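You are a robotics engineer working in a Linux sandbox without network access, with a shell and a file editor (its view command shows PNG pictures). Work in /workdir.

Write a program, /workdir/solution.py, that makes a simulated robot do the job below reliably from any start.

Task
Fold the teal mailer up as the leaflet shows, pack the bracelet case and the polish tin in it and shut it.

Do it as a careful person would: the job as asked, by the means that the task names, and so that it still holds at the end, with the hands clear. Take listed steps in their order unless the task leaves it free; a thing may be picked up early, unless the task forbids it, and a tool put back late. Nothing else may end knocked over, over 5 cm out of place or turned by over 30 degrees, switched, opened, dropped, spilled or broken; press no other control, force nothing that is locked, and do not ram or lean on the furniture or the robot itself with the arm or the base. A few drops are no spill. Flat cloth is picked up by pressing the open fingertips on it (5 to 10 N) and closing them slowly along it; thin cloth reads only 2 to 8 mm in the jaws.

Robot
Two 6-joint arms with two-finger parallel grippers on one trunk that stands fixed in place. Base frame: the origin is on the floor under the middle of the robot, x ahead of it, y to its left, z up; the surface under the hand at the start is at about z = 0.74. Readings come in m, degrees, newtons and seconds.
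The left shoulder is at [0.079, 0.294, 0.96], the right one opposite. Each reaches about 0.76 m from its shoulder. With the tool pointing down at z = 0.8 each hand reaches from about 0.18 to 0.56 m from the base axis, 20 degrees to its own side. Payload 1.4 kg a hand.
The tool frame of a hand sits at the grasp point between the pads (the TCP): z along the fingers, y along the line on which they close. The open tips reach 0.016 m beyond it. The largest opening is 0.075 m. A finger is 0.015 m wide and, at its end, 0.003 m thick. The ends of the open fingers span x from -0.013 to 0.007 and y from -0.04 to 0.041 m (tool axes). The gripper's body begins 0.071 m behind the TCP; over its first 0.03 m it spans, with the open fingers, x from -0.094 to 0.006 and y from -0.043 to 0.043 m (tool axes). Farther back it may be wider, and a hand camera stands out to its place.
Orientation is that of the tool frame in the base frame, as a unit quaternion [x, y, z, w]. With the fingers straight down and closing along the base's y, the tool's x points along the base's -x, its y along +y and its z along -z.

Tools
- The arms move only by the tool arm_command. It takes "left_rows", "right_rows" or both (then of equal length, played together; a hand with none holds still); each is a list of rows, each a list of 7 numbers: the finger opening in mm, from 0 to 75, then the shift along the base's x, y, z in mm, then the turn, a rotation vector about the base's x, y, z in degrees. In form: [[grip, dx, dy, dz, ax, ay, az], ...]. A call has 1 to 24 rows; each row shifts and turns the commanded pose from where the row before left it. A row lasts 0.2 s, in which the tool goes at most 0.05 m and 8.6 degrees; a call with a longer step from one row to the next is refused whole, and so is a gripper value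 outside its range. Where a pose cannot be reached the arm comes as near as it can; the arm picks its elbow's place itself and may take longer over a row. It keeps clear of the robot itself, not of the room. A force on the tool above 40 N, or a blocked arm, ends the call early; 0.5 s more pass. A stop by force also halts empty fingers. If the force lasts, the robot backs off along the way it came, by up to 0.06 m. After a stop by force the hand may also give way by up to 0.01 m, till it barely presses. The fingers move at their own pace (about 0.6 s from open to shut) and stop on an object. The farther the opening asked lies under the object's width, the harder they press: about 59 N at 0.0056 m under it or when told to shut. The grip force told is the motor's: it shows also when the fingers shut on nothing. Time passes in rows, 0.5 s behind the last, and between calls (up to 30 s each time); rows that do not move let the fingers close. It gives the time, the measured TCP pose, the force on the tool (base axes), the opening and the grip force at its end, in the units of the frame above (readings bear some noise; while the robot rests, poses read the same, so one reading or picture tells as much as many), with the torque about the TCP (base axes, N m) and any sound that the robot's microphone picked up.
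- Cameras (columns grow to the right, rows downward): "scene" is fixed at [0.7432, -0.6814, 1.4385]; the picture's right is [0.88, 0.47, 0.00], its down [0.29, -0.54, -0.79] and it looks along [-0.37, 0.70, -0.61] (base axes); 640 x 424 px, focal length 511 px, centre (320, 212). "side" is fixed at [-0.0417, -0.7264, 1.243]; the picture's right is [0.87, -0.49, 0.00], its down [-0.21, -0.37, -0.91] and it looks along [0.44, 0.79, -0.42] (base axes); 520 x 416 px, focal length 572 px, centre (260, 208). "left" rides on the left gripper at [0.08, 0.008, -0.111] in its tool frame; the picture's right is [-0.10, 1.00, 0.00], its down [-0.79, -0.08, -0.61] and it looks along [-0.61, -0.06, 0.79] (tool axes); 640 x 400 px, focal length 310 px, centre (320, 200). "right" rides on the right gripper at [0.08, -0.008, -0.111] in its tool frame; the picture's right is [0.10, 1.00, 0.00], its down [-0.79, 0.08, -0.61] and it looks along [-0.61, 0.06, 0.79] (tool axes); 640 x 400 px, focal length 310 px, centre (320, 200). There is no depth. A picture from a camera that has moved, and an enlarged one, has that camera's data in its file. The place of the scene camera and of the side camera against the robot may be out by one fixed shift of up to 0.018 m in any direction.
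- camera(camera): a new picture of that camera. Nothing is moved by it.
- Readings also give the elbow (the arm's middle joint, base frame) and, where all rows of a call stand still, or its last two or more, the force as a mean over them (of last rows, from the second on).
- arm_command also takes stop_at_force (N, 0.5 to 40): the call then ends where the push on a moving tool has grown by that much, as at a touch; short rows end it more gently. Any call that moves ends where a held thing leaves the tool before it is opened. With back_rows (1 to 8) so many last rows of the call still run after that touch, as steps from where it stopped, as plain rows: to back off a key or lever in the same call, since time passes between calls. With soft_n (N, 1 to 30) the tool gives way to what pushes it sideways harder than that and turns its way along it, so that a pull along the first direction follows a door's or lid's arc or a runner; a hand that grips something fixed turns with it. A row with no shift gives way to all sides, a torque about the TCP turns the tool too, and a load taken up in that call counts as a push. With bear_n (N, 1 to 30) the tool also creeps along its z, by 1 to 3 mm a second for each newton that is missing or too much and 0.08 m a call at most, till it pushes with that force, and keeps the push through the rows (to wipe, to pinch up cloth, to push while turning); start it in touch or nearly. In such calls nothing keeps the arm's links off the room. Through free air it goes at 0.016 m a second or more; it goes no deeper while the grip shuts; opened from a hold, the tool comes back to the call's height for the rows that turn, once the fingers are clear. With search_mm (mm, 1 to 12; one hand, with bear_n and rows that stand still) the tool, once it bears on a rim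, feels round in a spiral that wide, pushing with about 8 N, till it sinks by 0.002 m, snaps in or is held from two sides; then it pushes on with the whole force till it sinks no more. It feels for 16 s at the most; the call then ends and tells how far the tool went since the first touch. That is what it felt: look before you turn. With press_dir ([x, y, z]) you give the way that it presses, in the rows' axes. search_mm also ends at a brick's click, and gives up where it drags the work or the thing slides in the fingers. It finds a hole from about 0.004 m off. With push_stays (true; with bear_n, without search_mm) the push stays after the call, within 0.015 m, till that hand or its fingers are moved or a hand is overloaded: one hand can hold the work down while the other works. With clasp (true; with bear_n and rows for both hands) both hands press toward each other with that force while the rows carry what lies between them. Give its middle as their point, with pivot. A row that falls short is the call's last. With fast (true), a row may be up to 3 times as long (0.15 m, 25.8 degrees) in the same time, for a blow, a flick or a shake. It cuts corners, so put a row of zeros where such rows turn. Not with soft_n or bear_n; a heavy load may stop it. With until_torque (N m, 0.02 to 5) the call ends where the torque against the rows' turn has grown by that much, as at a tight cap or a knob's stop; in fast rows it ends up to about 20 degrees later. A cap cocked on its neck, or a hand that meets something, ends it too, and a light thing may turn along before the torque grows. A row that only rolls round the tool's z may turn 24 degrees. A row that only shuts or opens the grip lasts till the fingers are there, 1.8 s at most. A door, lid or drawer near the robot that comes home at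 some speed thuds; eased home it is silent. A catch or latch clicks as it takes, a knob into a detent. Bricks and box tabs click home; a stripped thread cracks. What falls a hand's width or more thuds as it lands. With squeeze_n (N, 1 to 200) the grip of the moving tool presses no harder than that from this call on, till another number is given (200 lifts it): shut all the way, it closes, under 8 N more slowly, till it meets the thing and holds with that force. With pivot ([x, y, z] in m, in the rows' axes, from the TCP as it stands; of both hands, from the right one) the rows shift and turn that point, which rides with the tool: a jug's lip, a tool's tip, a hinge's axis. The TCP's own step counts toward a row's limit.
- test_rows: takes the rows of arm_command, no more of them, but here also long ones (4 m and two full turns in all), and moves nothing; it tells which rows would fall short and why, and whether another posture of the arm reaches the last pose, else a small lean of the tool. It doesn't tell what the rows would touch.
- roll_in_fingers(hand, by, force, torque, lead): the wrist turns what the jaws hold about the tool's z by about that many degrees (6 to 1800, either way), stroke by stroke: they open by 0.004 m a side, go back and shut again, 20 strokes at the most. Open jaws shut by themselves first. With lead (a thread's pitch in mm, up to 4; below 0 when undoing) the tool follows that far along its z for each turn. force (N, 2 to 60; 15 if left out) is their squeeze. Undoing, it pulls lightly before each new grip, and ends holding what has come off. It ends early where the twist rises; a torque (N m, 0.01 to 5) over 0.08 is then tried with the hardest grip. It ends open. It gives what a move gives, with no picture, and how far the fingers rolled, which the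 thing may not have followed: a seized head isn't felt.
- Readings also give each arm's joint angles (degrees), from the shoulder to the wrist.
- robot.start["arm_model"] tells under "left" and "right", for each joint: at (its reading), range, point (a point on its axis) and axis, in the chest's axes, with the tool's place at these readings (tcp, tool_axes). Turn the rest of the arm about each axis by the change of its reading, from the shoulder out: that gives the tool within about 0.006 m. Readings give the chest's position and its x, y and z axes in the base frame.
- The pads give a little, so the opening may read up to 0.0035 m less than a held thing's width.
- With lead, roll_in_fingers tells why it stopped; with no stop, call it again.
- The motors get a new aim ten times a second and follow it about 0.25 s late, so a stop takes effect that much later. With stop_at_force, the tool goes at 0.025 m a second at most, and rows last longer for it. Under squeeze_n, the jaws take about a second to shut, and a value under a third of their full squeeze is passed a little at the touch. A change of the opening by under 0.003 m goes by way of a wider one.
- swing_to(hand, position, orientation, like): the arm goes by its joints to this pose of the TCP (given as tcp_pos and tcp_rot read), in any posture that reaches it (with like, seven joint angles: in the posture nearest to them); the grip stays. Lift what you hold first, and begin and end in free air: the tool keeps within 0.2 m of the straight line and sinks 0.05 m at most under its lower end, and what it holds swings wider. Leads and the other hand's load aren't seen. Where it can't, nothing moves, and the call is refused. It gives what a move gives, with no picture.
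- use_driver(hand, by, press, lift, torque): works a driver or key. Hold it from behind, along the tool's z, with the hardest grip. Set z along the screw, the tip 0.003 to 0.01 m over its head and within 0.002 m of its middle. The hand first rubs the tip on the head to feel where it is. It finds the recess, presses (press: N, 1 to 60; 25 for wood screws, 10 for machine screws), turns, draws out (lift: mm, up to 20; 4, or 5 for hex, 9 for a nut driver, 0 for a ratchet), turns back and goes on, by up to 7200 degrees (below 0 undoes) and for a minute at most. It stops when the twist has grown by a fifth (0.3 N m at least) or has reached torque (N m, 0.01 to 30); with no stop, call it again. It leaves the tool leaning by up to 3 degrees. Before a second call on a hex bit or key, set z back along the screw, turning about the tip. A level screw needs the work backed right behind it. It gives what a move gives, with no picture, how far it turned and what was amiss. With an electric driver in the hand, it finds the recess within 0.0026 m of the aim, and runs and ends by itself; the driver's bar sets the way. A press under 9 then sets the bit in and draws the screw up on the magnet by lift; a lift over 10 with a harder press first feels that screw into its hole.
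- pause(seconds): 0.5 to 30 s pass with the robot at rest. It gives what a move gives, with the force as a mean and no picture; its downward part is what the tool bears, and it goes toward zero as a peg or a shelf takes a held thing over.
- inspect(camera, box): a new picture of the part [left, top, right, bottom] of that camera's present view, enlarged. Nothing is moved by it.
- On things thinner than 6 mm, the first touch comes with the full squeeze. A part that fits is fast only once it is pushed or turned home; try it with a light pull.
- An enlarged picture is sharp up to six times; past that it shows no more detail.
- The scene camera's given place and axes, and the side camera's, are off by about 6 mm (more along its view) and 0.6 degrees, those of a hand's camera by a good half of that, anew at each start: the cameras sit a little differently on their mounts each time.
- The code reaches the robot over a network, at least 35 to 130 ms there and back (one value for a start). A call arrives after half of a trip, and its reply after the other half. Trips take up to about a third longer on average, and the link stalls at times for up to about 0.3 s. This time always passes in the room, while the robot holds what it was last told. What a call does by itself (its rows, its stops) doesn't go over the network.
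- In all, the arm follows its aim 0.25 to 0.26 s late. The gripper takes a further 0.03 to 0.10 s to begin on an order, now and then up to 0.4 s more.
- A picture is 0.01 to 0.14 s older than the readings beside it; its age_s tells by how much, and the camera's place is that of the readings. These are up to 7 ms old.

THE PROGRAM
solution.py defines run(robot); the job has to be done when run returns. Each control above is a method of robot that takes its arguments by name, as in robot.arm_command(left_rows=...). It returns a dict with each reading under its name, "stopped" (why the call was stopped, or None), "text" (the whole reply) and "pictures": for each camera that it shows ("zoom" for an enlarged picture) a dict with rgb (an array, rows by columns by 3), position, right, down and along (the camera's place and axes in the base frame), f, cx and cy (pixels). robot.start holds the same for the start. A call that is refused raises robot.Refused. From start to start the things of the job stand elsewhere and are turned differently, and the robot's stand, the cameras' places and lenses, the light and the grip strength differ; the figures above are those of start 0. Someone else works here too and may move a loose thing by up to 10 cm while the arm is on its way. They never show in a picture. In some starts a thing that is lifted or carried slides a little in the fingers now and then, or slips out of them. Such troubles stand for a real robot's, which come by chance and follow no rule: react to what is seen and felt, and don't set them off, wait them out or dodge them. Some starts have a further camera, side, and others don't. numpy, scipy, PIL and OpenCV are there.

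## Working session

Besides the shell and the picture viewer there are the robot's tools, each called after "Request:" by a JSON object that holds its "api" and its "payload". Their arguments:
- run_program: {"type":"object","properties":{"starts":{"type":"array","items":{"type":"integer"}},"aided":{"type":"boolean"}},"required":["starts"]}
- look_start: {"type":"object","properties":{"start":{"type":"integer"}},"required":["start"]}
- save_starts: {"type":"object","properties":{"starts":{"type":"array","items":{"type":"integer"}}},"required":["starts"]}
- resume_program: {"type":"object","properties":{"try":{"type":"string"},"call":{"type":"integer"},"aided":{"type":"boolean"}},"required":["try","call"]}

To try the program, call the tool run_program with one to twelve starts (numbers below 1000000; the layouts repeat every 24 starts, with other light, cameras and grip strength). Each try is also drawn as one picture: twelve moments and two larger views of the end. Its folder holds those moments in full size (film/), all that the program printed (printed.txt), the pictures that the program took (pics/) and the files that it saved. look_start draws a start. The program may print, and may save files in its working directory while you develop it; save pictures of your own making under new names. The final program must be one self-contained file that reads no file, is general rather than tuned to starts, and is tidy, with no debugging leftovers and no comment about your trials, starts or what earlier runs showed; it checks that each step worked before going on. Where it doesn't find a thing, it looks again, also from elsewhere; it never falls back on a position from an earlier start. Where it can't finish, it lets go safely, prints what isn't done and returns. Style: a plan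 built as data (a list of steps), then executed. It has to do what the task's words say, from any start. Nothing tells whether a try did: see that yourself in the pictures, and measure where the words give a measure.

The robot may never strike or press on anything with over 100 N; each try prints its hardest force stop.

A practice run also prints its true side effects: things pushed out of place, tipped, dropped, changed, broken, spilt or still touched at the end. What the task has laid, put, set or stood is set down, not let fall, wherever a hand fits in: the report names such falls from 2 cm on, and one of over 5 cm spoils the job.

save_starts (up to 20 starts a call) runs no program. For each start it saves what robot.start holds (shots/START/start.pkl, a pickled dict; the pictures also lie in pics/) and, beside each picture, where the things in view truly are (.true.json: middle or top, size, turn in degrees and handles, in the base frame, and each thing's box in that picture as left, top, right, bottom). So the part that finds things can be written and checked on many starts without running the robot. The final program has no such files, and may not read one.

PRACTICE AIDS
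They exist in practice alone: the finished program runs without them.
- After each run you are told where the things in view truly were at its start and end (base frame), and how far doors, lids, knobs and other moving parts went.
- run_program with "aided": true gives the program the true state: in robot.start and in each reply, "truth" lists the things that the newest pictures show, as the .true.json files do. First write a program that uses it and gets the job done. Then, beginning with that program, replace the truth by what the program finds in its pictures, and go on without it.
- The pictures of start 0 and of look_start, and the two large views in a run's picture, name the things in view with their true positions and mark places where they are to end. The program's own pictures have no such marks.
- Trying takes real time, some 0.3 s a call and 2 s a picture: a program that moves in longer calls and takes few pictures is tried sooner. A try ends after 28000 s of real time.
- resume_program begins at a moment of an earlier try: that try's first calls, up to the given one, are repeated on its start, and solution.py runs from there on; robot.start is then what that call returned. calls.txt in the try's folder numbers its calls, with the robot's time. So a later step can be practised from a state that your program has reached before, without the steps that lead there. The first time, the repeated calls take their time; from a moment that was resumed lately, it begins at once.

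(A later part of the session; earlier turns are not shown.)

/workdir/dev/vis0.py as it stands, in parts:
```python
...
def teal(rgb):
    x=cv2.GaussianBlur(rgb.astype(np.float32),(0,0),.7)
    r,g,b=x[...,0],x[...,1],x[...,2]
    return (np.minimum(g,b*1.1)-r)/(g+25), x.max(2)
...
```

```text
truly, at the start (base frame, m): teal mailer middle [0.444, 0.077, 0.741], turned -164.0 degrees; bracelet case middle [0.458, 0.427, 0.748], turned -10.0 degrees; teal mailer inside top [0.444, 0.076, 0.742], turned -164.0 degrees; polish tin middle [0.344, -0.245, 0.748], turned -66.0 degrees; teal mailer right back ear middle [0.359, -0.042, 0.741], turned to 0.0 degrees (shut 90.0, open 0.0); teal mailer right side middle [0.334, 0.046, 0.741], turned to -0.0 degrees (shut 90.0, open 0.0); teal mailer right front ear middle [0.309, 0.134, 0.741], turned to -0.0 degrees (shut 90.0, open 0.0); teal mailer right lid wing middle [0.395, -0.13, 0.741], turned to 0.0 degrees (shut 90.0, open 0.0); teal mailer wall top middle [0.41, 0.196, 0.741], turned to -0.0 degrees (shut 90.0, open 0.0); teal mailer inner wall middle [0.402, 0.226, 0.741], turned to -0.0 degrees (shut 90.0, open 0.0); teal mailer front wall middle [0.419, 0.167, 0.741], turned to -0.0 degrees (shut 90.0, open 0.0); teal mailer back wall middle [0.469, -0.013, 0.741], turned to -0.0 degrees (shut 90.0, open 0.0); teal mailer lid middle [0.494, -0.099, 0.741], turned to -0.0 degrees (shut 90.0, open 0.0); teal mailer left front ear middle [0.529, 0.196, 0.741], turned to -0.0 degrees (shut 90.0, open 0.0); teal mailer lid flap middle [0.517, -0.181, 0.741], turned to -0.0 degrees (shut 90.0, open 0.0); teal mailer left side middle [0.554, 0.108, 0.741], turned to -0.0 degrees (shut 90.0, open 0.0)
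truly, at the end (base frame, m): teal mailer middle [0.422, 0.112, 0.741], turned 178.0 degrees; teal mailer wall top middle [0.424, 0.174, 0.798], turned to 87.3 degrees (shut 90.0, open 0.0); teal mailer front wall middle [0.424, 0.176, 0.77], turned to 89.5 degrees (shut 90.0, open 0.0); teal mailer inner wall middle [0.424, 0.171, 0.77], turned to 92.1 degrees (shut 90.0, open 0.0); teal mailer lid flap middle [0.424, 0.168, 0.768], turned to 85.1 degrees (shut 90.0, open 0.0); teal mailer right side middle [0.336, 0.115, 0.77], turned to 89.6 degrees (shut 90.0, open 0.0); teal mailer right lid wing middle [0.339, 0.112, 0.774], turned to 88.9 degrees (shut 90.0, open 0.0); teal mailer lid middle [0.421, 0.106, 0.795], turned to 94.7 degrees (shut 90.0, open 0.0); teal mailer left side middle [0.507, 0.108, 0.77], turned to 90.8 degrees (shut 90.0, open 0.0); teal mailer right back ear middle [0.362, 0.052, 0.769], turned to 89.7 degrees (shut 90.0, open 0.0); copper face plate middle [0.4, -0.6, 0.747], turned -90.0 degrees; teal mailer back wall middle [0.419, 0.046, 0.77], turned to 88.0 degrees (shut 90.0, open 0.0); straight brass ray middle [0.395, -0.747, 0.745], turned 88.0 degrees
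truly, parts that move: teal mailer right back ear turns from 90 (shut) to 0 (open) degrees: 0 at the start, -6.5 to 158.2 on the way, 89.7 at the end; teal mailer right side turns from 90 (shut) to 0 (open) degrees: -0 at the start, -0 to 143.8 on the way, 89.6 at the end; teal mailer right front ear turns from 90 (shut) to 0 (open) degrees: -0 at the start, -6.3 to 152.8 on the way, 89.6 at the end; teal mailer right lid wing turns from 90 (shut) to 0 (open) degrees: 0 at the start, 0 to 151.3 on the way, 88.9 at the end; teal mailer wall top turns from 90 (shut) to 0 (open) degrees: -0 at the start, -0 to 96.9 on the way, 87.3 at the end; teal mailer inner wall turns from 90 (shut) to 0 (open) degrees: -0 at the start, -0.1 to 107.9 on the way, 92.1 at the end; teal mailer front wall turns from 90 (shut) to 0 (open) degrees: -0 at the start, -0.2 to 90.7 on the way, 89.5 at the end; teal mailer back wall turns from 90 (shut) to 0 (open) degrees: -0 at the start, -10.8 to 90.5 on the way, 88 at the end
The mailer is folded, packed and shut.

start 131: the program ran to its end; ended at 896 s after 623 calls; force stops 0; side effects: none; picture: runs/085_start131/film.png
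truly, at the start (base frame, m): teal mailer middle [0.44, 0.057, 0.741], turned 152.0 degrees; bracelet case middle [0.532, 0.421, 0.748], turned 91.0 degrees; teal mailer inside top [0.439, 0.056, 0.742], turned 152.0 degrees; polish tin middle [0.422, -0.312, 0.748], turned -91.0 degrees; teal mailer lid middle [0.354, -0.104, 0.741], turned to -0.0 degrees (shut 90.0, open 0.0); teal mailer right lid wing middle [0.261, -0.058, 0.741], turned to 0.0 degrees (shut 90.0, open 0.0); teal mailer back wall middle [0.396, -0.025, 0.741], turned to -0.0 degrees (shut 90.0, open 0.0); teal mailer lid flap middle [0.314, -0.18, 0.741], turned to -0.0 degrees (shut 90.0, open 0.0); teal mailer right back ear middle [0.296, 0.03, 0.741], turned to 0.0 degrees (shut 90.0, open 0.0); teal mailer left lid wing middle [0.444, -0.156, 0.741], turned to 0.0 degrees (shut 90.0, open 0.0); teal mailer left back ear middle [0.498, -0.078, 0.741], turned to 0.0 degrees (shut 90.0, open 0.0); teal mailer right side middle [0.339, 0.111, 0.741], turned to -0.0 degrees (shut 90.0, open 0.0); teal mailer left side middle [0.541, 0.003, 0.741], turned to -0.0 degrees (shut 90.0, open 0.0); teal mailer front wall middle [0.484, 0.139, 0.741], turned to -0.0 degrees (shut 90.0, open 0.0); teal mailer right front ear middle [0.382, 0.192, 0.741], turned to -0.0 degrees (shut 90.0, open 0.0); teal mailer wall top middle [0.498, 0.166, 0.741], turned to -0.0 degrees (shut 90.0, open 0.0)
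truly, at the end (base frame, m): teal mailer middle [0.428, 0.126, 0.741], turned 178.0 degrees; teal mailer wall top middle [0.43, 0.188, 0.798], turned to 88.9 degrees (shut 90.0, open 0.0); teal mailer front wall middle [0.431, 0.19, 0.77], turned to 89.5 degrees (shut 90.0, open 0.0); teal mailer inner wall middle [0.43, 0.185, 0.77], turned to 90.7 degrees (shut 90.0, open 0.0); teal mailer lid flap middle [0.43, 0.182, 0.768], turned to 84.9 degrees (shut 90.0, open 0.0); teal mailer right lid wing middle [0.348, 0.125, 0.774], turned to 94.4 degrees (shut 90.0, open 0.0); teal mailer right side middle [0.342, 0.128, 0.77], turned to 89.7 degrees (shut 90.0, open 0.0); teal mailer lid middle [0.428, 0.12, 0.795], turned to 94.6 degrees (shut 90.0, open 0.0); teal mailer left side middle [0.514, 0.123, 0.77], turned to 90.7 degrees (shut 90.0, open 0.0); teal mailer back wall middle [0.426, 0.06, 0.77], turned to 88.0 degrees (shut 90.0, open 0.0); copper face plate middle [0.5, -0.6, 0.747], turned -90.0 degrees; straight brass ray middle [0.392, -0.747, 0.745], turned 86.0 degrees
truly, parts that move: teal mailer lid turns from 90 (shut) to 0 (open) degrees: -0 at the start, -0.6 to 94.8 on the way, 94.6 at the end; teal mailer right lid wing turns from 90 (shut) to 0 (open) degrees: 0 at the start, 0 to 161.8 on the way, 94.4 at the end; teal mailer back wall turns from 90 (shut) to 0 (open) degrees: -0 at the start, -10.8 to 90.5 on the way, 88 at the end; teal mailer lid flap turns from 90 (shut) to 0 (open) degrees: -0 at the start, -0 to 117.8 on the way, 84.9 at the end; teal mailer right back ear turns from 90 (shut) to 0 (open) degrees: 0 at the start, -10.3 to 158.6 on the way, 89.7 at the end; teal mailer left lid wing turns from 90 (shut) to 0 (open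) degrees: 0 at the start, 0 to 166.1 on the way, 95.7 at the end; teal mailer left back ear turns from 90 (shut) to 0 (open) degrees: 0 at the start, -2 to 154.3 on the way, 89.6 at the end; teal mailer right side turns from 90 (shut) to 0 (open) degrees: -0 at the start, -0 to 145.8 on the way, 89.7 at the end
The mailer is folded, packed and shut.

start 132: the program ran to its end; ended at 911 s after 590 calls; force stops 0; side effects: none; picture: runs/085_start132/film.png
truly, at the start (base frame, m): teal mailer middle [0.465, -0.106, 0.741], turned -22.0 degrees; bracelet case middle [0.559, 0.333, 0.748], turned -121.0 degrees; teal mailer inside top [0.466, -0.105, 0.742], turned -22.0 degrees; polish tin middle [0.396, -0.386, 0.748], turned -83.0 degrees; teal mailer left front ear middle [0.325, -0.147, 0.741], turned to -0.0 degrees (shut 90.0, open 0.0); teal mailer left side middle [0.359, -0.062, 0.741], turned to -0.0 degrees (shut 90.0, open 0.0); teal mailer wall top middle [0.418, -0.221, 0.741], turned to -0.0 degrees (shut 90.0, open 0.0); teal mailer inner wall middle [0.407, -0.249, 0.741], turned to -0.0 degrees (shut 90.0, open 0.0); teal mailer front wall middle [0.43, -0.192, 0.741], turned to -0.0 degrees (shut 90.0, open 0.0); teal mailer left back ear middle [0.394, 0.022, 0.741], turned to 0.0 degrees (shut 90.0, open 0.0); teal mailer right front ear middle [0.537, -0.234, 0.741], turned to -0.0 degrees (shut 90.0, open 0.0); teal mailer back wall middle [0.501, -0.019, 0.741], turned to -0.0 degrees (shut 90.0, open 0.0); teal mailer right side middle [0.571, -0.149, 0.741], turned to -0.0 degrees (shut 90.0, open 0.0); teal mailer left lid wing middle [0.439, 0.106, 0.741], turned to 0.0 degrees (shut 90.0, open 0.0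); teal mailer right back ear middle [0.606, -0.064, 0.741], turned to 0.0 degrees (shut 90.0, open 0.0); teal mailer lid middle [0.534, 0.063, 0.741], turned to -0.0 degrees (shut 90.0, open 0.0)
truly, at the end (base frame, m): teal mailer middle [0.418, -0.127, 0.741], turned 1.0 degrees; teal mailer wall top middle [0.419, -0.189, 0.798], turned to 89.8 degrees (shut 90.0, open 0.0); teal mailer front wall middle [0.419, -0.191, 0.77], turned to 89.5 degrees (shut 90.0, open 0.0); teal mailer inner wall middle [0.418, -0.186, 0.77], turned to 89.8 degrees (shut 90.0, open 0.0); teal mailer lid flap middle [0.418, -0.183, 0.768], turned to 84.9 degrees (shut 90.0, open 0.0); teal mailer left side middle [0.332, -0.128, 0.77], turned to 89.8 degrees (shut 90.0, open 0.0); teal mailer left lid wing middle [0.339, -0.124, 0.774], turned to 99.3 degrees (shut 90.0, open 0.0); teal mailer lid middle [0.418, -0.121, 0.795], turned to 94.6 degrees (shut 90.0, open 0.0); teal mailer right side middle [0.503, -0.126, 0.77], turned to 90.8 degrees (shut 90.0, open 0.0); teal mailer left back ear middle [0.36, -0.065, 0.769], turned to 89.5 degrees (shut 90.0, open 0.0); teal mailer back wall middle [0.417, -0.061, 0.77], turned to 88.0 degrees (shut 90.0, open 0.0); copper face plate middle [0.45, -0.7, 0.747], turned -90.0 degrees; leaflet middle [0.737, -0.156, 0.873], turned -99.0 degrees
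truly, parts that move: teal mailer left front ear turns from 90 (shut) to 0 (open) degrees: -0 at the start, -14.7 to 149.9 on the way, 89.6 at the end; teal mailer left side turns from 90 (shut) to 0 (open) degrees: -0 at the start, -0.1 to 148 on the way, 89.8 at the end; teal mailer wall top turns from 90 (shut) to 0 (open) degrees: -0 at the start, -0 to 102 on the way, 89.8 at the end; teal mailer inner wall turns from 90 (shut) to 0 (open) degrees: -0 at the start, -0 to 104.5 on the way, 89.8 at the end; teal mailer front wall turns from 90 (shut) to 0 (open) degrees: -0 at the start, -0.1 to 90.5 on the way, 89.5 at the end; teal mailer left back ear turns from 90 (shut) to 0 (open) degrees: 0 at the start, -14.9 to 151.4 on the way, 89.5 at the end; teal mailer right front ear turns from 90 (shut) to 0 (open) degrees: -0 at the start, -2.6 to 150.4 on the way, 89.6 at the end; teal mailer back wall turns from 90 (shut) to 0 (open) degrees: -0 at the start, -10.9 to 90.4 on the way, 88 at the end
The mailer is folded, packed and shut.

start 133: the program ran to its end; ended at 965 s after 679 calls; force stops 0; side effects: none; picture: runs/085_start133/film.png
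truly, at the start (base frame, m): teal mailer middle [0.457, 0.171, 0.741], turned 147.0 degrees; bracelet case middle [0.523, 0.462, 0.748], turned -21.0 degrees; teal mailer inside top [0.456, 0.17, 0.742], turned 147.0 degrees; polish tin middle [0.417, -0.217, 0.748], turned -151.0 degrees; teal mailer lid flap middle [0.31, -0.052, 0.741], turned to -0.0 degrees (shut 90.0, open 0.0); teal mailer lid middle [0.357, 0.019, 0.741], turned to -0.0 degrees (shut 90.0, open 0.0); teal mailer right lid wing middle [0.268, 0.073, 0.741], turned to 0.0 degrees (shut 90.0, open 0.0); teal mailer left lid wing middle [0.442, -0.041, 0.741], turned to 0.0 degrees (shut 90.0, open 0.0); teal mailer back wall middle [0.406, 0.094, 0.741], turned to -0.0 degrees (shut 90.0, open 0.0); teal mailer right back ear middle [0.311, 0.158, 0.741], turned to 0.0 degrees (shut 90.0, open 0.0); teal mailer left back ear middle [0.502, 0.032, 0.741], turned to 0.0 degrees (shut 90.0, open 0.0); teal mailer right side middle [0.361, 0.234, 0.741], turned to -0.0 degrees (shut 90.0, open 0.0); teal mailer right front ear middle [0.412, 0.311, 0.741], turned to -0.0 degrees (shut 90.0, open 0.0); teal mailer left side middle [0.553, 0.109, 0.741], turned to -0.0 degrees (shut 90.0, open 0.0); teal mailer front wall middle [0.508, 0.249, 0.741], turned to -0.0 degrees (shut 90.0, open 0.0); teal mailer left front ear middle [0.603, 0.185, 0.741], turned to -0.0 degrees (shut 90.0, open 0.0)
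truly, at the end (base frame, m): teal mailer middle [0.441, 0.13, 0.741], turned -174.0 degrees; teal mailer wall top middle [0.434, 0.192, 0.798], turned to 88.5 degrees (shut 90.0, open 0.0); teal mailer front wall middle [0.434, 0.194, 0.77], turned to 89.5 degrees (shut 90.0, open 0.0); teal mailer inner wall middle [0.434, 0.189, 0.77], turned to 91.0 degrees (shut 90.0, open 0.0); teal mailer lid flap middle [0.435, 0.186, 0.768], turned to 85.0 degrees (shut 90.0, open 0.0); teal mailer lid middle [0.441, 0.124, 0.795], turned to 94.7 degrees (shut 90.0, open 0.0); teal mailer right lid wing middle [0.36, 0.118, 0.774], turned to 93.9 degrees (shut 90.0, open 0.0); teal mailer right side middle [0.356, 0.121, 0.77], turned to 90.9 degrees (shut 90.0, open 0.0); copper face plate middle [0.45, -0.55, 0.747], turned -90.0 degrees; teal mailer left side middle [0.526, 0.138, 0.77], turned to 90.6 degrees (shut 90.0, open 0.0); teal mailer right back ear middle [0.391, 0.062, 0.769], turned to 90.8 degrees (shut 90.0, open 0.0); teal mailer back wall middle [0.448, 0.064, 0.77], turned to 88.1 degrees (shut 90.0, open 0.0); straight brass ray middle [0.342, -0.697, 0.745], turned 86.0 degrees; straight brass ray middle [0.445, -0.697, 0.745], turned 88.0 degrees; straight brass ray middle [0.498, -0.697, 0.745], turned 87.0 degrees; leaflet middle [0.729, 0.108, 0.873], turned -100.0 degrees
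truly, parts that move: teal mailer lid flap turns from 90 (shut) to 0 (open) degrees: -0 at the start, -0 to 115.4 on the way, 85 at the end; teal mailer lid turns from 90 (shut) to 0 (open) degrees: -0 at the start, -0.6 to 94.8 on the way, 94.7 at the end; teal mailer right lid wing turns from 90 (shut) to 0 (open) degrees: 0 at the start, 0 to 158.7 on the way, 93.9 at the end; teal mailer left lid wing turns from 90 (shut) to 0 (open) degrees: 0 at the start, 0 to 168.7 on the way, 99.9 at the end; teal mailer back wall turns from 90 (shut) to 0 (open) degrees: -0 at the start, -11.4 to 90.5 on the way, 88.1 at the end; teal mailer right back ear turns from 90 (shut) to 0 (open) degrees: 0 at the start, -14.4 to 161.4 on the way, 90.8 at the end; teal mailer left back ear turns from 90 (shut) to 0 (open) degrees: 0 at the start, -1.2 to 153.4 on the way, 90 at the end; teal mailer right side turns from 90 (shut) to 0 (open) degrees: -0 at the start, -0.3 to 147.8 on the way, 90.9 at the end
The mailer is folded, packed and shut.

start 134: the program ran to its end; ended at 964 s after 686 calls; force stops 0; side effects: none; picture: runs/085_start134/film.png
truly, at the start (base frame, m): teal mailer middle [0.472, 0.066, 0.741], turned -159.0 degrees; bracelet case middle [0.441, 0.301, 0.748], turned 9.0 degrees; teal mailer inside top [0.473, 0.065, 0.742], turned -159.0 degrees; polish tin middle [0.437, -0.324, 0.748], turned -73.0 degrees; teal mailer right back ear middle [0.398, -0.06, 0.741], turned to 0.0 degrees (shut 90.0, open 0.0); teal mailer right lid wing middle [0.441, -0.145, 0.741], turned to 0.0 degrees (shut 90.0, open 0.0); teal mailer right side middle [0.365, 0.026, 0.741], turned to -0.0 degrees (shut 90.0, open 0.0); teal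 mailer back wall middle [0.505, -0.021, 0.741], turned to -0.0 degrees (shut 90.0, open 0.0); teal mailer right front ear middle [0.333, 0.111, 0.741], turned to -0.0 degrees (shut 90.0, open 0.0); teal mailer lid middle [0.537, -0.105, 0.741], turned to -0.0 degrees (shut 90.0, open 0.0); teal mailer lid flap middle [0.567, -0.185, 0.741], turned to -0.0 degrees (shut 90.0, open 0.0); teal mailer front wall middle [0.439, 0.153, 0.741], turned to -0.0 degrees (shut 90.0, open 0.0); teal mailer wall top middle [0.429, 0.182, 0.741], turned to -0.0 degrees (shut 90.0, open 0.0); teal mailer left lid wing middle [0.635, -0.071, 0.741], turned to 0.0 degrees (shut 90.0, open 0.0); teal mailer left back ear middle [0.612, 0.021, 0.741], turned to 0.0 degrees (shut 90.0, open 0.0); teal mailer inner wall middle [0.418, 0.211, 0.741], turned to -0.0 degrees (shut 90.0, open 0.0)
truly, at the end (base frame, m): teal mailer middle [0.422, 0.122, 0.741], turned 180.0 degrees; teal mailer wall top middle [0.422, 0.185, 0.798], turned to 89.0 degrees (shut 90.0, open 0.0); teal mailer front wall middle [0.422, 0.187, 0.77], turned to 89.5 degrees (shut 90.0, open 0.0); teal mailer inner wall middle [0.422, 0.182, 0.77], turned to 90.6 degrees (shut 90.0, open 0.0); teal mailer lid flap middle [0.422, 0.179, 0.768], turned to 85.1 degrees (shut 90.0, open 0.0); teal mailer lid middle [0.422, 0.117, 0.795], turned to 94.5 degrees (shut 90.0, open 0.0); teal mailer right lid wing middle [0.34, 0.12, 0.774], turned to 92.0 degrees (shut 90.0, open 0.0); teal mailer right side middle [0.336, 0.123, 0.77], turned to 89.6 degrees (shut 90.0, open 0.0); teal mailer left side middle [0.507, 0.122, 0.77], turned to 90.9 degrees (shut 90.0, open 0.0); teal mailer back wall middle [0.421,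 0.057, 0.77], turned to 88.0 degrees (shut 90.0, open 0.0); copper face plate middle [0.45, -0.65, 0.747], turned -90.0 degrees
truly, parts that move: teal mailer right back ear turns from 90 (shut) to 0 (open) degrees: 0 at the start, -10.8 to 147.9 on the way, 89.5 at the end; teal mailer right lid wing turns from 90 (shut) to 0 (open) degrees: 0 at the start, 0 to 155.7 on the way, 92 at the end; teal mailer right side turns from 90 (shut) to 0 (open) degrees: -0 at the start, -0.5 to 146 on the way, 89.6 at the end; teal mailer back wall turns from 90 (shut) to 0 (open) degrees: -0 at the start, -11.1 to 90.4 on the way, 88 at the end; teal mailer right front ear turns from 90 (shut) to 0 (open) degrees: -0 at the start, -10.6 to 155.3 on the way, 89.6 at the end; teal mailer lid turns from 90 (shut) to 0 (open) degrees: -0 at the start, -0.5 to 94.7 on the way, 94.5 at the end; teal mailer lid flap turns from 90 (shut) to 0 (open) degrees: -0 at the start, -0 to 117.2 on the way, 85.1 at the end; teal mailer front wall turns from 90 (shut) to 0 (open) degrees: -0 at the start, -0.3 to 90.6 on the way, 89.5 at the end
The mailer is folded, packed and shut.

start 135: the program ran to its end; ended at 882 s after 577 calls; force stops 0; side effects: none; picture: runs/085_start135/film.png
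truly, at the start (base frame, m): teal mailer middle [0.464, -0.172, 0.741], turned 0.0 degrees; bracelet case middle [0.431, 0.302, 0.748], turned -16.0 degrees; teal mailer inside top [0.464, -0.171, 0.742], turned 0.0 degrees; polish tin middle [0.495, -0.39, 0.748], turned -136.0 degrees; teal mailer left front ear middle [0.349, -0.263, 0.741], turned to -0.0 degrees (shut 90.0, open 0.0); teal mailer left side middle [0.349, -0.171, 0.741], turned to -0.0 degrees (shut 90.0, open 0.0); teal mailer front wall middle [0.463, -0.265, 0.741], turned to -0.0 degrees (shut 90.0, open 0.0); teal mailer left back ear middle [0.35, -0.08, 0.741], turned to 0.0 degrees (shut 90.0, open 0.0); teal mailer wall top middle [0.463, -0.296, 0.741], turned to -0.0 degrees (shut 90.0, open 0.0); teal mailer inner wall middle [0.463, -0.327, 0.741], turned to -0.0 degrees (shut 90.0, open 0.0); teal mailer back wall middle [0.464, -0.079, 0.741], turned to -0.0 degrees (shut 90.0, open 0.0); teal mailer left lid wing middle [0.361, 0.015, 0.741], turned to 0.0 degrees (shut 90.0, open 0.0); teal mailer right front ear middle [0.577, -0.264, 0.741], turned to -0.0 degrees (shut 90.0, open 0.0); teal mailer right side middle [0.578, -0.173, 0.741], turned to -0.0 degrees (shut 90.0, open 0.0); teal mailer lid middle [0.465, 0.011, 0.741], turned to -0.0 degrees (shut 90.0, open 0.0); teal mailer right back ear middle [0.579, -0.081, 0.741], turned to 0.0 degrees (shut 90.0, open 0.0)
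truly, at the end (base frame, m): teal mailer middle [0.41, -0.14, 0.741], turned 4.0 degrees; teal mailer wall top middle [0.414, -0.202, 0.798], turned to 92.4 degrees (shut 90.0, open 0.0); teal mailer front wall middle [0.414, -0.205, 0.77], turned to 89.5 degrees (shut 90.0, open 0.0); teal mailer inner wall middle [0.414, -0.199, 0.77], turned to 86.9 degrees (shut 90.0, open 0.0); teal mailer lid flap middle [0.413, -0.196, 0.768], turned to 85.4 degrees (shut 90.0, open 0.0); teal mailer left lid wing middle [0.33, -0.142, 0.774], turned to 96.9 degrees (shut 90.0, open 0.0); teal mailer left side middle [0.324, -0.145, 0.77], turned to 89.9 degrees (shut 90.0, open 0.0); teal mailer lid middle [0.41, -0.134, 0.795], turned to 94.4 degrees (shut 90.0, open 0.0); teal mailer right side middle [0.496, -0.135, 0.77], turned to 89.8 degrees (shut 90.0, open 0.0); teal mailer back wall middle [0.406, -0.074, 0.77], turned to 88.0 degrees (shut 90.0, open 0.0); copper face plate middle [0.5, -0.7, 0.747], turned -90.0 degrees
truly, parts that move: teal mailer left front ear turns from 90 (shut) to 0 (open) degrees: -0 at the start, -10.4 to 159.5 on the way, 89.6 at the end; teal mailer left side turns from 90 (shut) to 0 (open) degrees: -0 at the start, -0 to 145.9 on the way, 89.9 at the end; teal mailer front wall turns from 90 (shut) to 0 (open) degrees: -0 at the start, -0.1 to 90.9 on the way, 89.5 at the end; teal mailer left back ear turns from 90 (shut) to 0 (open) degrees: 0 at the start, -10.7 to 152 on the way, 89.5 at the end; teal mailer wall top turns from 90 (shut) to 0 (open) degrees: -0 at the start, -0 to 103.3 on the way, 92.4 at the end; teal mailer inner wall turns from 90 (shut) to 0 (open) degrees: -0 at the start, -0.1 to 106 on the way, 86.9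 at the end; teal mailer back wall turns from 90 (shut) to 0 (open) degrees: -0 at the start, -10.5 to 90.5 on the way, 88 at the end; teal mailer left lid wing turns from 90 (shut) to 0 (open) degrees: 0 at the start, -0.1 to 163.8 on the way, 96.9 at the end
The mailer is folded, packed and shut.
```

```bash
cd /workdir; cmp solution.py final_v3.py; python3 - <<'E'
import glob,cv2,numpy as np,os
rows=[]
for s in range(124,136):
    d=f'/workdir/runs/085_start{s}'
    film=sorted(glob.glob(d+'/film/*.png'))
    hand=sorted(glob.glob(d+'/pics/*_left.png')+glob.glob(d+'/pics/*_right.png'))
    def score(p):
        im=cv2.imread(p).astype(int); b,g,r=im.transpose(2,0,1)
        red=((r>1.8*g)&(r>70)); blue=(b>1.5*r)&(b>1.3*g)&(b>80); teal=(g>1.5*r)&(b>1.3*r)&(abs(g-b)<25)&(g>50)
        return min(red.sum(),3*blue.sum())*(teal.mean()>0.15)
    late=hand[-9:]
    ims=[cv2.resize(cv2.imread(p),(256,160)) for p in (max(late,key=score),hand[-1])]
    cv2.putText(ims[0],str(s),(4,16),0,0.6,(0,255,255),2); rows.append(np.hstack(ims))
cv2.imwrite('/workdir/pics/m.png',np.vstack([np.hstack(rows[i:i+3]) for i in range(0,12,3)]))
E
```

```text
cmp: final_v3.py: No such file or directory
```

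View /workdir/pics/m.png

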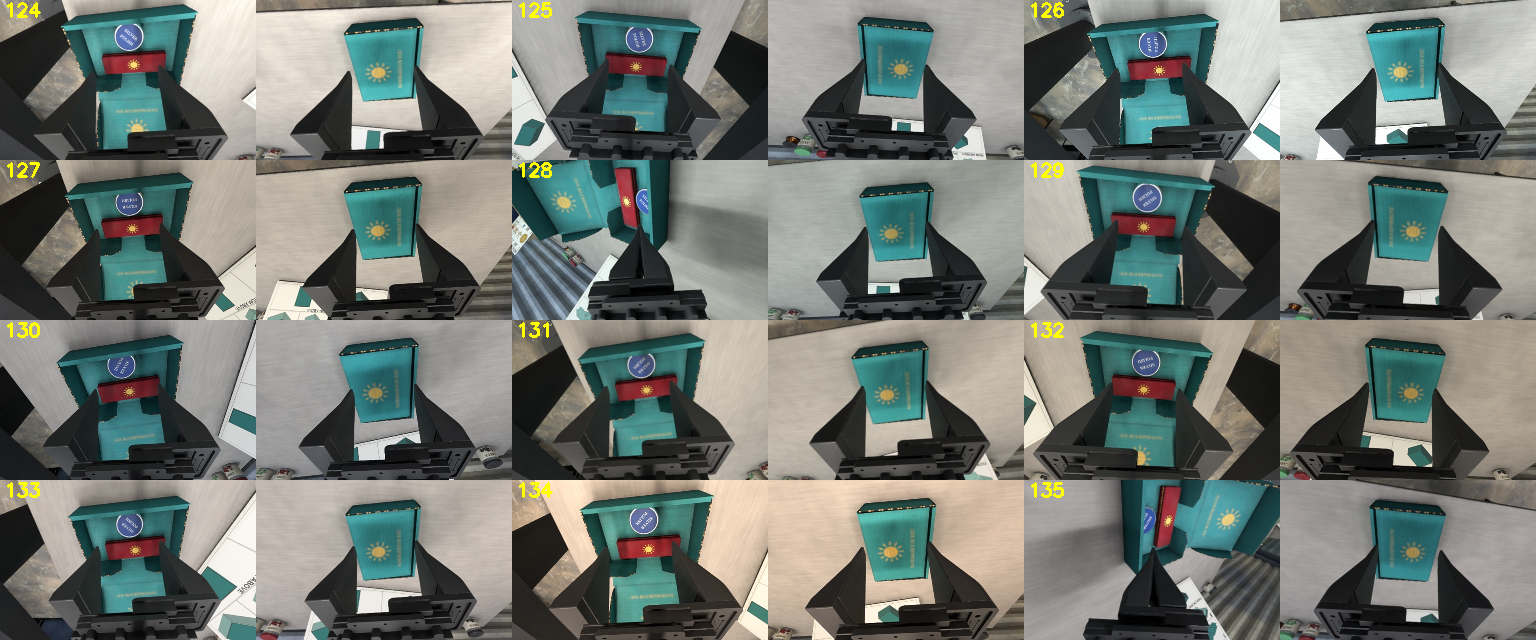

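Request:
{"api": "run_program", "payload": {"starts": [136,137,138,139,140,141,142,143,144,145,146,147]}}

```text
start 136: the program ran to its end; ended at 869 s after 603 calls; force stops 0; side effects: none; picture: runs/086_start136/film.png
truly, at the start (base frame, m): teal mailer middle [0.415, 0.028, 0.741], turned 149.0 degrees; bracelet case middle [0.403, 0.366, 0.748], turned -160.0 degrees; teal mailer inside top [0.415, 0.027, 0.742], turned 149.0 degrees; polish tin middle [0.492, -0.329, 0.748], turned 142.0 degrees; teal mailer right side middle [0.317, 0.088, 0.741], turned to -0.0 degrees (shut 90.0, open 0.0); teal mailer right lid wing middle [0.23, -0.077, 0.741], turned to 0.0 degrees (shut 90.0, open 0.0); teal mailer lid middle [0.32, -0.128, 0.741], turned to -0.0 degrees (shut 90.0, open 0.0); teal mailer right front ear middle [0.365, 0.166, 0.741], turned to -0.0 degrees (shut 90.0, open 0.0); teal mailer right back ear middle [0.27, 0.009, 0.741], turned to 0.0 degrees (shut 90.0, open 0.0); teal mailer back wall middle [0.367, -0.051, 0.741], turned to -0.0 degrees (shut 90.0, open 0.0); teal mailer lid flap middle [0.276, -0.201, 0.741], turned to -0.0 degrees (shut 90.0, open 0.0); teal mailer front wall middle [0.464, 0.108, 0.741], turned to -0.0 degrees (shut 90.0, open 0.0); teal mailer left lid wing middle [0.408, -0.185, 0.741], turned to 0.0 degrees (shut 90.0, open 0.0); teal mailer wall top middle [0.48, 0.134, 0.741], turned to -0.0 degrees (shut 90.0, open 0.0); teal mailer inner wall middle [0.495, 0.16, 0.741], turned to -0.0 degrees (shut 90.0, open 0.0); teal mailer left back ear middle [0.465, -0.109, 0.741], turned to 0.0 degrees (shut 90.0, open 0.0)
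truly, at the end (base frame, m): teal mailer middle [0.413, 0.126, 0.741], turned -176.0 degrees; teal mailer wall top middle [0.408, 0.189, 0.798], turned to 88.4 degrees (shut 90.0, open 0.0); teal mailer front wall middle [0.408, 0.191, 0.77], turned to 89.5 degrees (shut 90.0, open 0.0); teal mailer inner wall middle [0.408, 0.186, 0.77], turned to 90.9 degrees (shut 90.0, open 0.0); teal mailer lid middle [0.413, 0.121, 0.795], turned to 94.6 degrees (shut 90.0, open 0.0); teal mailer right lid wing middle [0.332, 0.117, 0.774], turned to 93.4 degrees (shut 90.0, open 0.0); teal mailer right side middle [0.327, 0.12, 0.77], turned to 89.6 degrees (shut 90.0, open 0.0); teal mailer left lid wing middle [0.492, 0.129, 0.774], turned to 99.2 degrees (shut 90.0, open 0.0); teal mailer left side middle [0.498, 0.133, 0.77], turned to 90.5 degrees (shut 90.0, open 0.0); teal mailer back wall middle [0.417, 0.061, 0.77], turned to 88.0 degrees (shut 90.0, open 0.0); copper face plate middle [0.45, -0.65, 0.747], turned -90.0 degrees
truly, parts that move: teal mailer right side turns from 90 (shut) to 0 (open) degrees: -0 at the start, -0 to 145.8 on the way, 89.6 at the end; teal mailer right lid wing turns from 90 (shut) to 0 (open) degrees: 0 at the start, 0 to 160 on the way, 93.4 at the end; teal mailer lid turns from 90 (shut) to 0 (open) degrees: -0 at the start, -1.4 to 94.9 on the way, 94.6 at the end; teal mailer right front ear turns from 90 (shut) to 0 (open) degrees: -0 at the start, -10.1 to 146.4 on the way, 89.6 at the end; teal mailer right back ear turns from 90 (shut) to 0 (open) degrees: 0 at the start, -10.3 to 152.7 on the way, 89.5 at the end; teal mailer back wall turns from 90 (shut) to 0 (open) degrees: -0 at the start, -11 to 90.5 on the way,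 88 at the end; teal mailer lid flap turns from 90 (shut) to 0 (open) degrees: -0 at the start, -0 to 119.4 on the way, 85.3 at the end; teal mailer front wall turns from 90 (shut) to 0 (open) degrees: -0 at the start, -0.1 to 91.1 on the way, 89.5 at the end
The mailer is folded, packed and shut.

start 137: the program ran to its end; ended at 845 s after 578 calls; force stops 0; side effects: none; picture: runs/086_start137/film.png
truly, at the start (base frame, m): teal mailer middle [0.461, -0.088, 0.741], turned 179.0 degrees; bracelet case middle [0.386, 0.277, 0.748], turned -88.0 degrees; teal mailer inside top [0.461, -0.089, 0.742], turned 179.0 degrees; polish tin middle [0.333, -0.488, 0.748], turned -179.0 degrees; teal mailer right lid wing middle [0.353, -0.272, 0.741], turned to 0.0 degrees (shut 90.0, open 0.0); teal mailer right back ear middle [0.345, -0.177, 0.741], turned to 0.0 degrees (shut 90.0, open 0.0); teal mailer right front ear middle [0.349, 0.006, 0.741], turned to -0.0 degrees (shut 90.0, open 0.0); teal mailer lid middle [0.457, -0.271, 0.741], turned to -0.0 degrees (shut 90.0, open 0.0); teal mailer back wall middle [0.459, -0.181, 0.741], turned to -0.0 degrees (shut 90.0, open 0.0); teal mailer right side middle [0.346, -0.086, 0.741], turned to -0.0 degrees (shut 90.0, open 0.0); teal mailer lid flap middle [0.455, -0.356, 0.741], turned to -0.0 degrees (shut 90.0, open 0.0); teal mailer inner wall middle [0.465, 0.066, 0.741], turned to -0.0 degrees (shut 90.0, open 0.0); teal mailer wall top middle [0.464, 0.036, 0.741], turned to -0.0 degrees (shut 90.0, open 0.0); teal mailer front wall middle [0.463, 0.005, 0.741], turned to -0.0 degrees (shut 90.0, open 0.0); teal mailer left lid wing middle [0.561, -0.277, 0.741], turned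 to 0.0 degrees (shut 90.0, open 0.0); teal mailer left back ear middle [0.573, -0.182, 0.741], turned to 0.0 degrees (shut 90.0, open 0.0)
truly, at the end (base frame, m): teal mailer middle [0.416, 0.134, 0.741], turned -174.0 degrees; teal mailer wall top middle [0.41, 0.196, 0.798], turned to 88.0 degrees (shut 90.0, open 0.0); teal mailer front wall middle [0.41, 0.198, 0.77], turned to 89.5 degrees (shut 90.0, open 0.0); teal mailer inner wall middle [0.41, 0.193, 0.77], turned to 91.4 degrees (shut 90.0, open 0.0); teal mailer lid flap middle [0.41, 0.19, 0.768], turned to 85.0 degrees (shut 90.0, open 0.0); teal mailer lid middle [0.416, 0.128, 0.795], turned to 94.7 degrees (shut 90.0, open 0.0); teal mailer right lid wing middle [0.337, 0.123, 0.774], turned to 96.4 degrees (shut 90.0, open 0.0); teal mailer right side middle [0.33, 0.125, 0.77], turned to 89.8 degrees (shut 90.0, open 0.0); teal mailer left side middle [0.502, 0.142, 0.77], turned to 90.0 degrees (shut 90.0, open 0.0); teal mailer right back ear middle [0.366, 0.066, 0.769], turned to 89.5 degrees (shut 90.0, open 0.0); teal mailer back wall middle [0.422, 0.069, 0.77], turned to 88.0 degrees (shut 90.0, open 0.0)
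truly, parts that move: teal mailer right lid wing turns from 90 (shut) to 0 (open) degrees: 0 at the start, 0 to 163.1 on the way, 96.4 at the end; teal mailer right back ear turns from 90 (shut) to 0 (open) degrees: 0 at the start, -14.2 to 151.5 on the way, 89.5 at the end; teal mailer right front ear turns from 90 (shut) to 0 (open) degrees: -0 at the start, -14 to 153.7 on the way, 89.6 at the end; teal mailer lid turns from 90 (shut) to 0 (open) degrees: -0 at the start, -0.7 to 94.8 on the way, 94.7 at the end; teal mailer back wall turns from 90 (shut) to 0 (open) degrees: -0 at the start, -11.3 to 90.5 on the way, 88 at the end; teal mailer right side turns from 90 (shut) to 0 (open) degrees: -0 at the start, -0.2 to 147.7 on the way, 89.8 at the end; teal mailer lid flap turns from 90 (shut) to 0 (open) degrees: -0 at the start, -0 to 116.6 on the way, 85 at the end; teal mailer inner wall turns from 90 (shut) to 0 (open) degrees: -0 at the start, -0 to 101.6 on the way, 91.4 at the end
The mailer is folded, packed and shut.

start 138: the program ran to its end; ended at 821 s after 558 calls; force stops 0; side effects: none; picture: runs/086_start138/film.png
truly, at the start (base frame, m): teal mailer middle [0.34, 0.12, 0.741], turned 167.0 degrees; bracelet case middle [0.352, 0.353, 0.748], turned 166.0 degrees; teal mailer inside top [0.339, 0.119, 0.742], turned 167.0 degrees; polish tin middle [0.365, -0.271, 0.748], turned -178.0 degrees; teal mailer lid middle [0.299, -0.058, 0.741], turned to -0.0 degrees (shut 90.0, open 0.0); teal mailer right lid wing middle [0.197, -0.038, 0.741], turned to 0.0 degrees (shut 90.0, open 0.0); teal mailer back wall middle [0.319, 0.03, 0.741], turned to -0.0 degrees (shut 90.0, open 0.0); teal mailer right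 back ear middle [0.208, 0.056, 0.741], turned to 0.0 degrees (shut 90.0, open 0.0); teal mailer lid flap middle [0.28, -0.141, 0.741], turned to -0.0 degrees (shut 90.0, open 0.0); teal mailer left lid wing middle [0.4, -0.084, 0.741], turned to 0.0 degrees (shut 90.0, open 0.0); teal mailer right front ear middle [0.248, 0.235, 0.741], turned to -0.0 degrees (shut 90.0, open 0.0); teal mailer left back ear middle [0.431, 0.006, 0.741], turned to 0.0 degrees (shut 90.0, open 0.0); teal mailer wall top middle [0.367, 0.241, 0.741], turned to -0.0 degrees (shut 90.0, open 0.0); teal mailer inner wall middle [0.374, 0.271, 0.741], turned to -0.0 degrees (shut 90.0, open 0.0); teal mailer front wall middle [0.36, 0.211, 0.741], turned to -0.0 degrees (shut 90.0, open 0.0); teal mailer right side middle [0.228, 0.146, 0.741], turned to -0.0 degrees (shut 90.0, open 0.0)
truly, at the end (base frame, m): teal mailer middle [0.43, 0.121, 0.741], turned -178.0 degrees; teal mailer wall top middle [0.428, 0.183, 0.798], turned to 88.9 degrees (shut 90.0, open 0.0); teal mailer front wall middle [0.428, 0.186, 0.77], turned to 89.5 degrees (shut 90.0, open 0.0); teal mailer inner wall middle [0.428, 0.18, 0.77], turned to 90.4 degrees (shut 90.0, open 0.0); teal mailer lid flap middle [0.428, 0.177, 0.768], turned to 85.1 degrees (shut 90.0, open 0.0); teal mailer right side middle [0.344, 0.118, 0.77], turned to 89.8 degrees (shut 90.0, open 0.0); teal mailer right lid wing middle [0.348, 0.115, 0.774], turned to 93.5 degrees (shut 90.0, open 0.0); teal mailer lid middle [0.43, 0.115, 0.795], turned to 94.8 degrees (shut 90.0, open 0.0); teal mailer left side middle [0.515, 0.123, 0.77], turned to 91.1 degrees (shut 90.0, open 0.0); copper face plate middle [0.35, -0.6, 0.747],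 turned -90.0 degrees; teal mailer back wall middle [0.431, 0.055, 0.77], turned to 88.0 degrees (shut 90.0, open 0.0); leaflet middle [0.678, 0.079, 0.873], turned -91.0 degrees; straight brass ray middle [0.345, -0.747, 0.745], turned 88.0 degrees; wavy copper ray middle [0.292, -0.752, 0.745], turned 89.0 degrees; straight brass ray middle [0.398, -0.747, 0.745], turned 87.0 degrees
truly, parts that move: teal mailer lid turns from 90 (shut) to 0 (open) degrees: -0 at the start, -0.6 to 94.8 on the way, 94.8 at the end; teal mailer right lid wing turns from 90 (shut) to 0 (open) degrees: 0 at the start, 0 to 160.1 on the way, 93.5 at the end; teal mailer back wall turns from 90 (shut) to 0 (open) degrees: -0 at the start, -11.4 to 90.5 on the way, 88 at the end; teal mailer right back ear turns from 90 (shut) to 0 (open) degrees: 0 at the start, -12 to 148.3 on the way, 89.5 at the end; teal mailer lid flap turns from 90 (shut) to 0 (open) degrees: -0 at the start, -0 to 118.5 on the way, 85.1 at the end; teal mailer left lid wing turns from 90 (shut) to 0 (open) degrees: 0 at the start, 0 to 168.4 on the way, 99.6 at the end; teal mailer right front ear turns from 90 (shut) to 0 (open) degrees: -0 at the start, -11.7 to 150 on the way, 89.6 at the end; teal mailer left back ear turns from 90 (shut) to 0 (open) degrees: 0 at the start, -1 to 149.5 on the way, 89.6 at the end
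The mailer is folded, packed and shut.

start 139: the program ran to its end; ended at 900 s after 626 calls; force stops 0; side effects: none; picture: runs/086_start139/film.png
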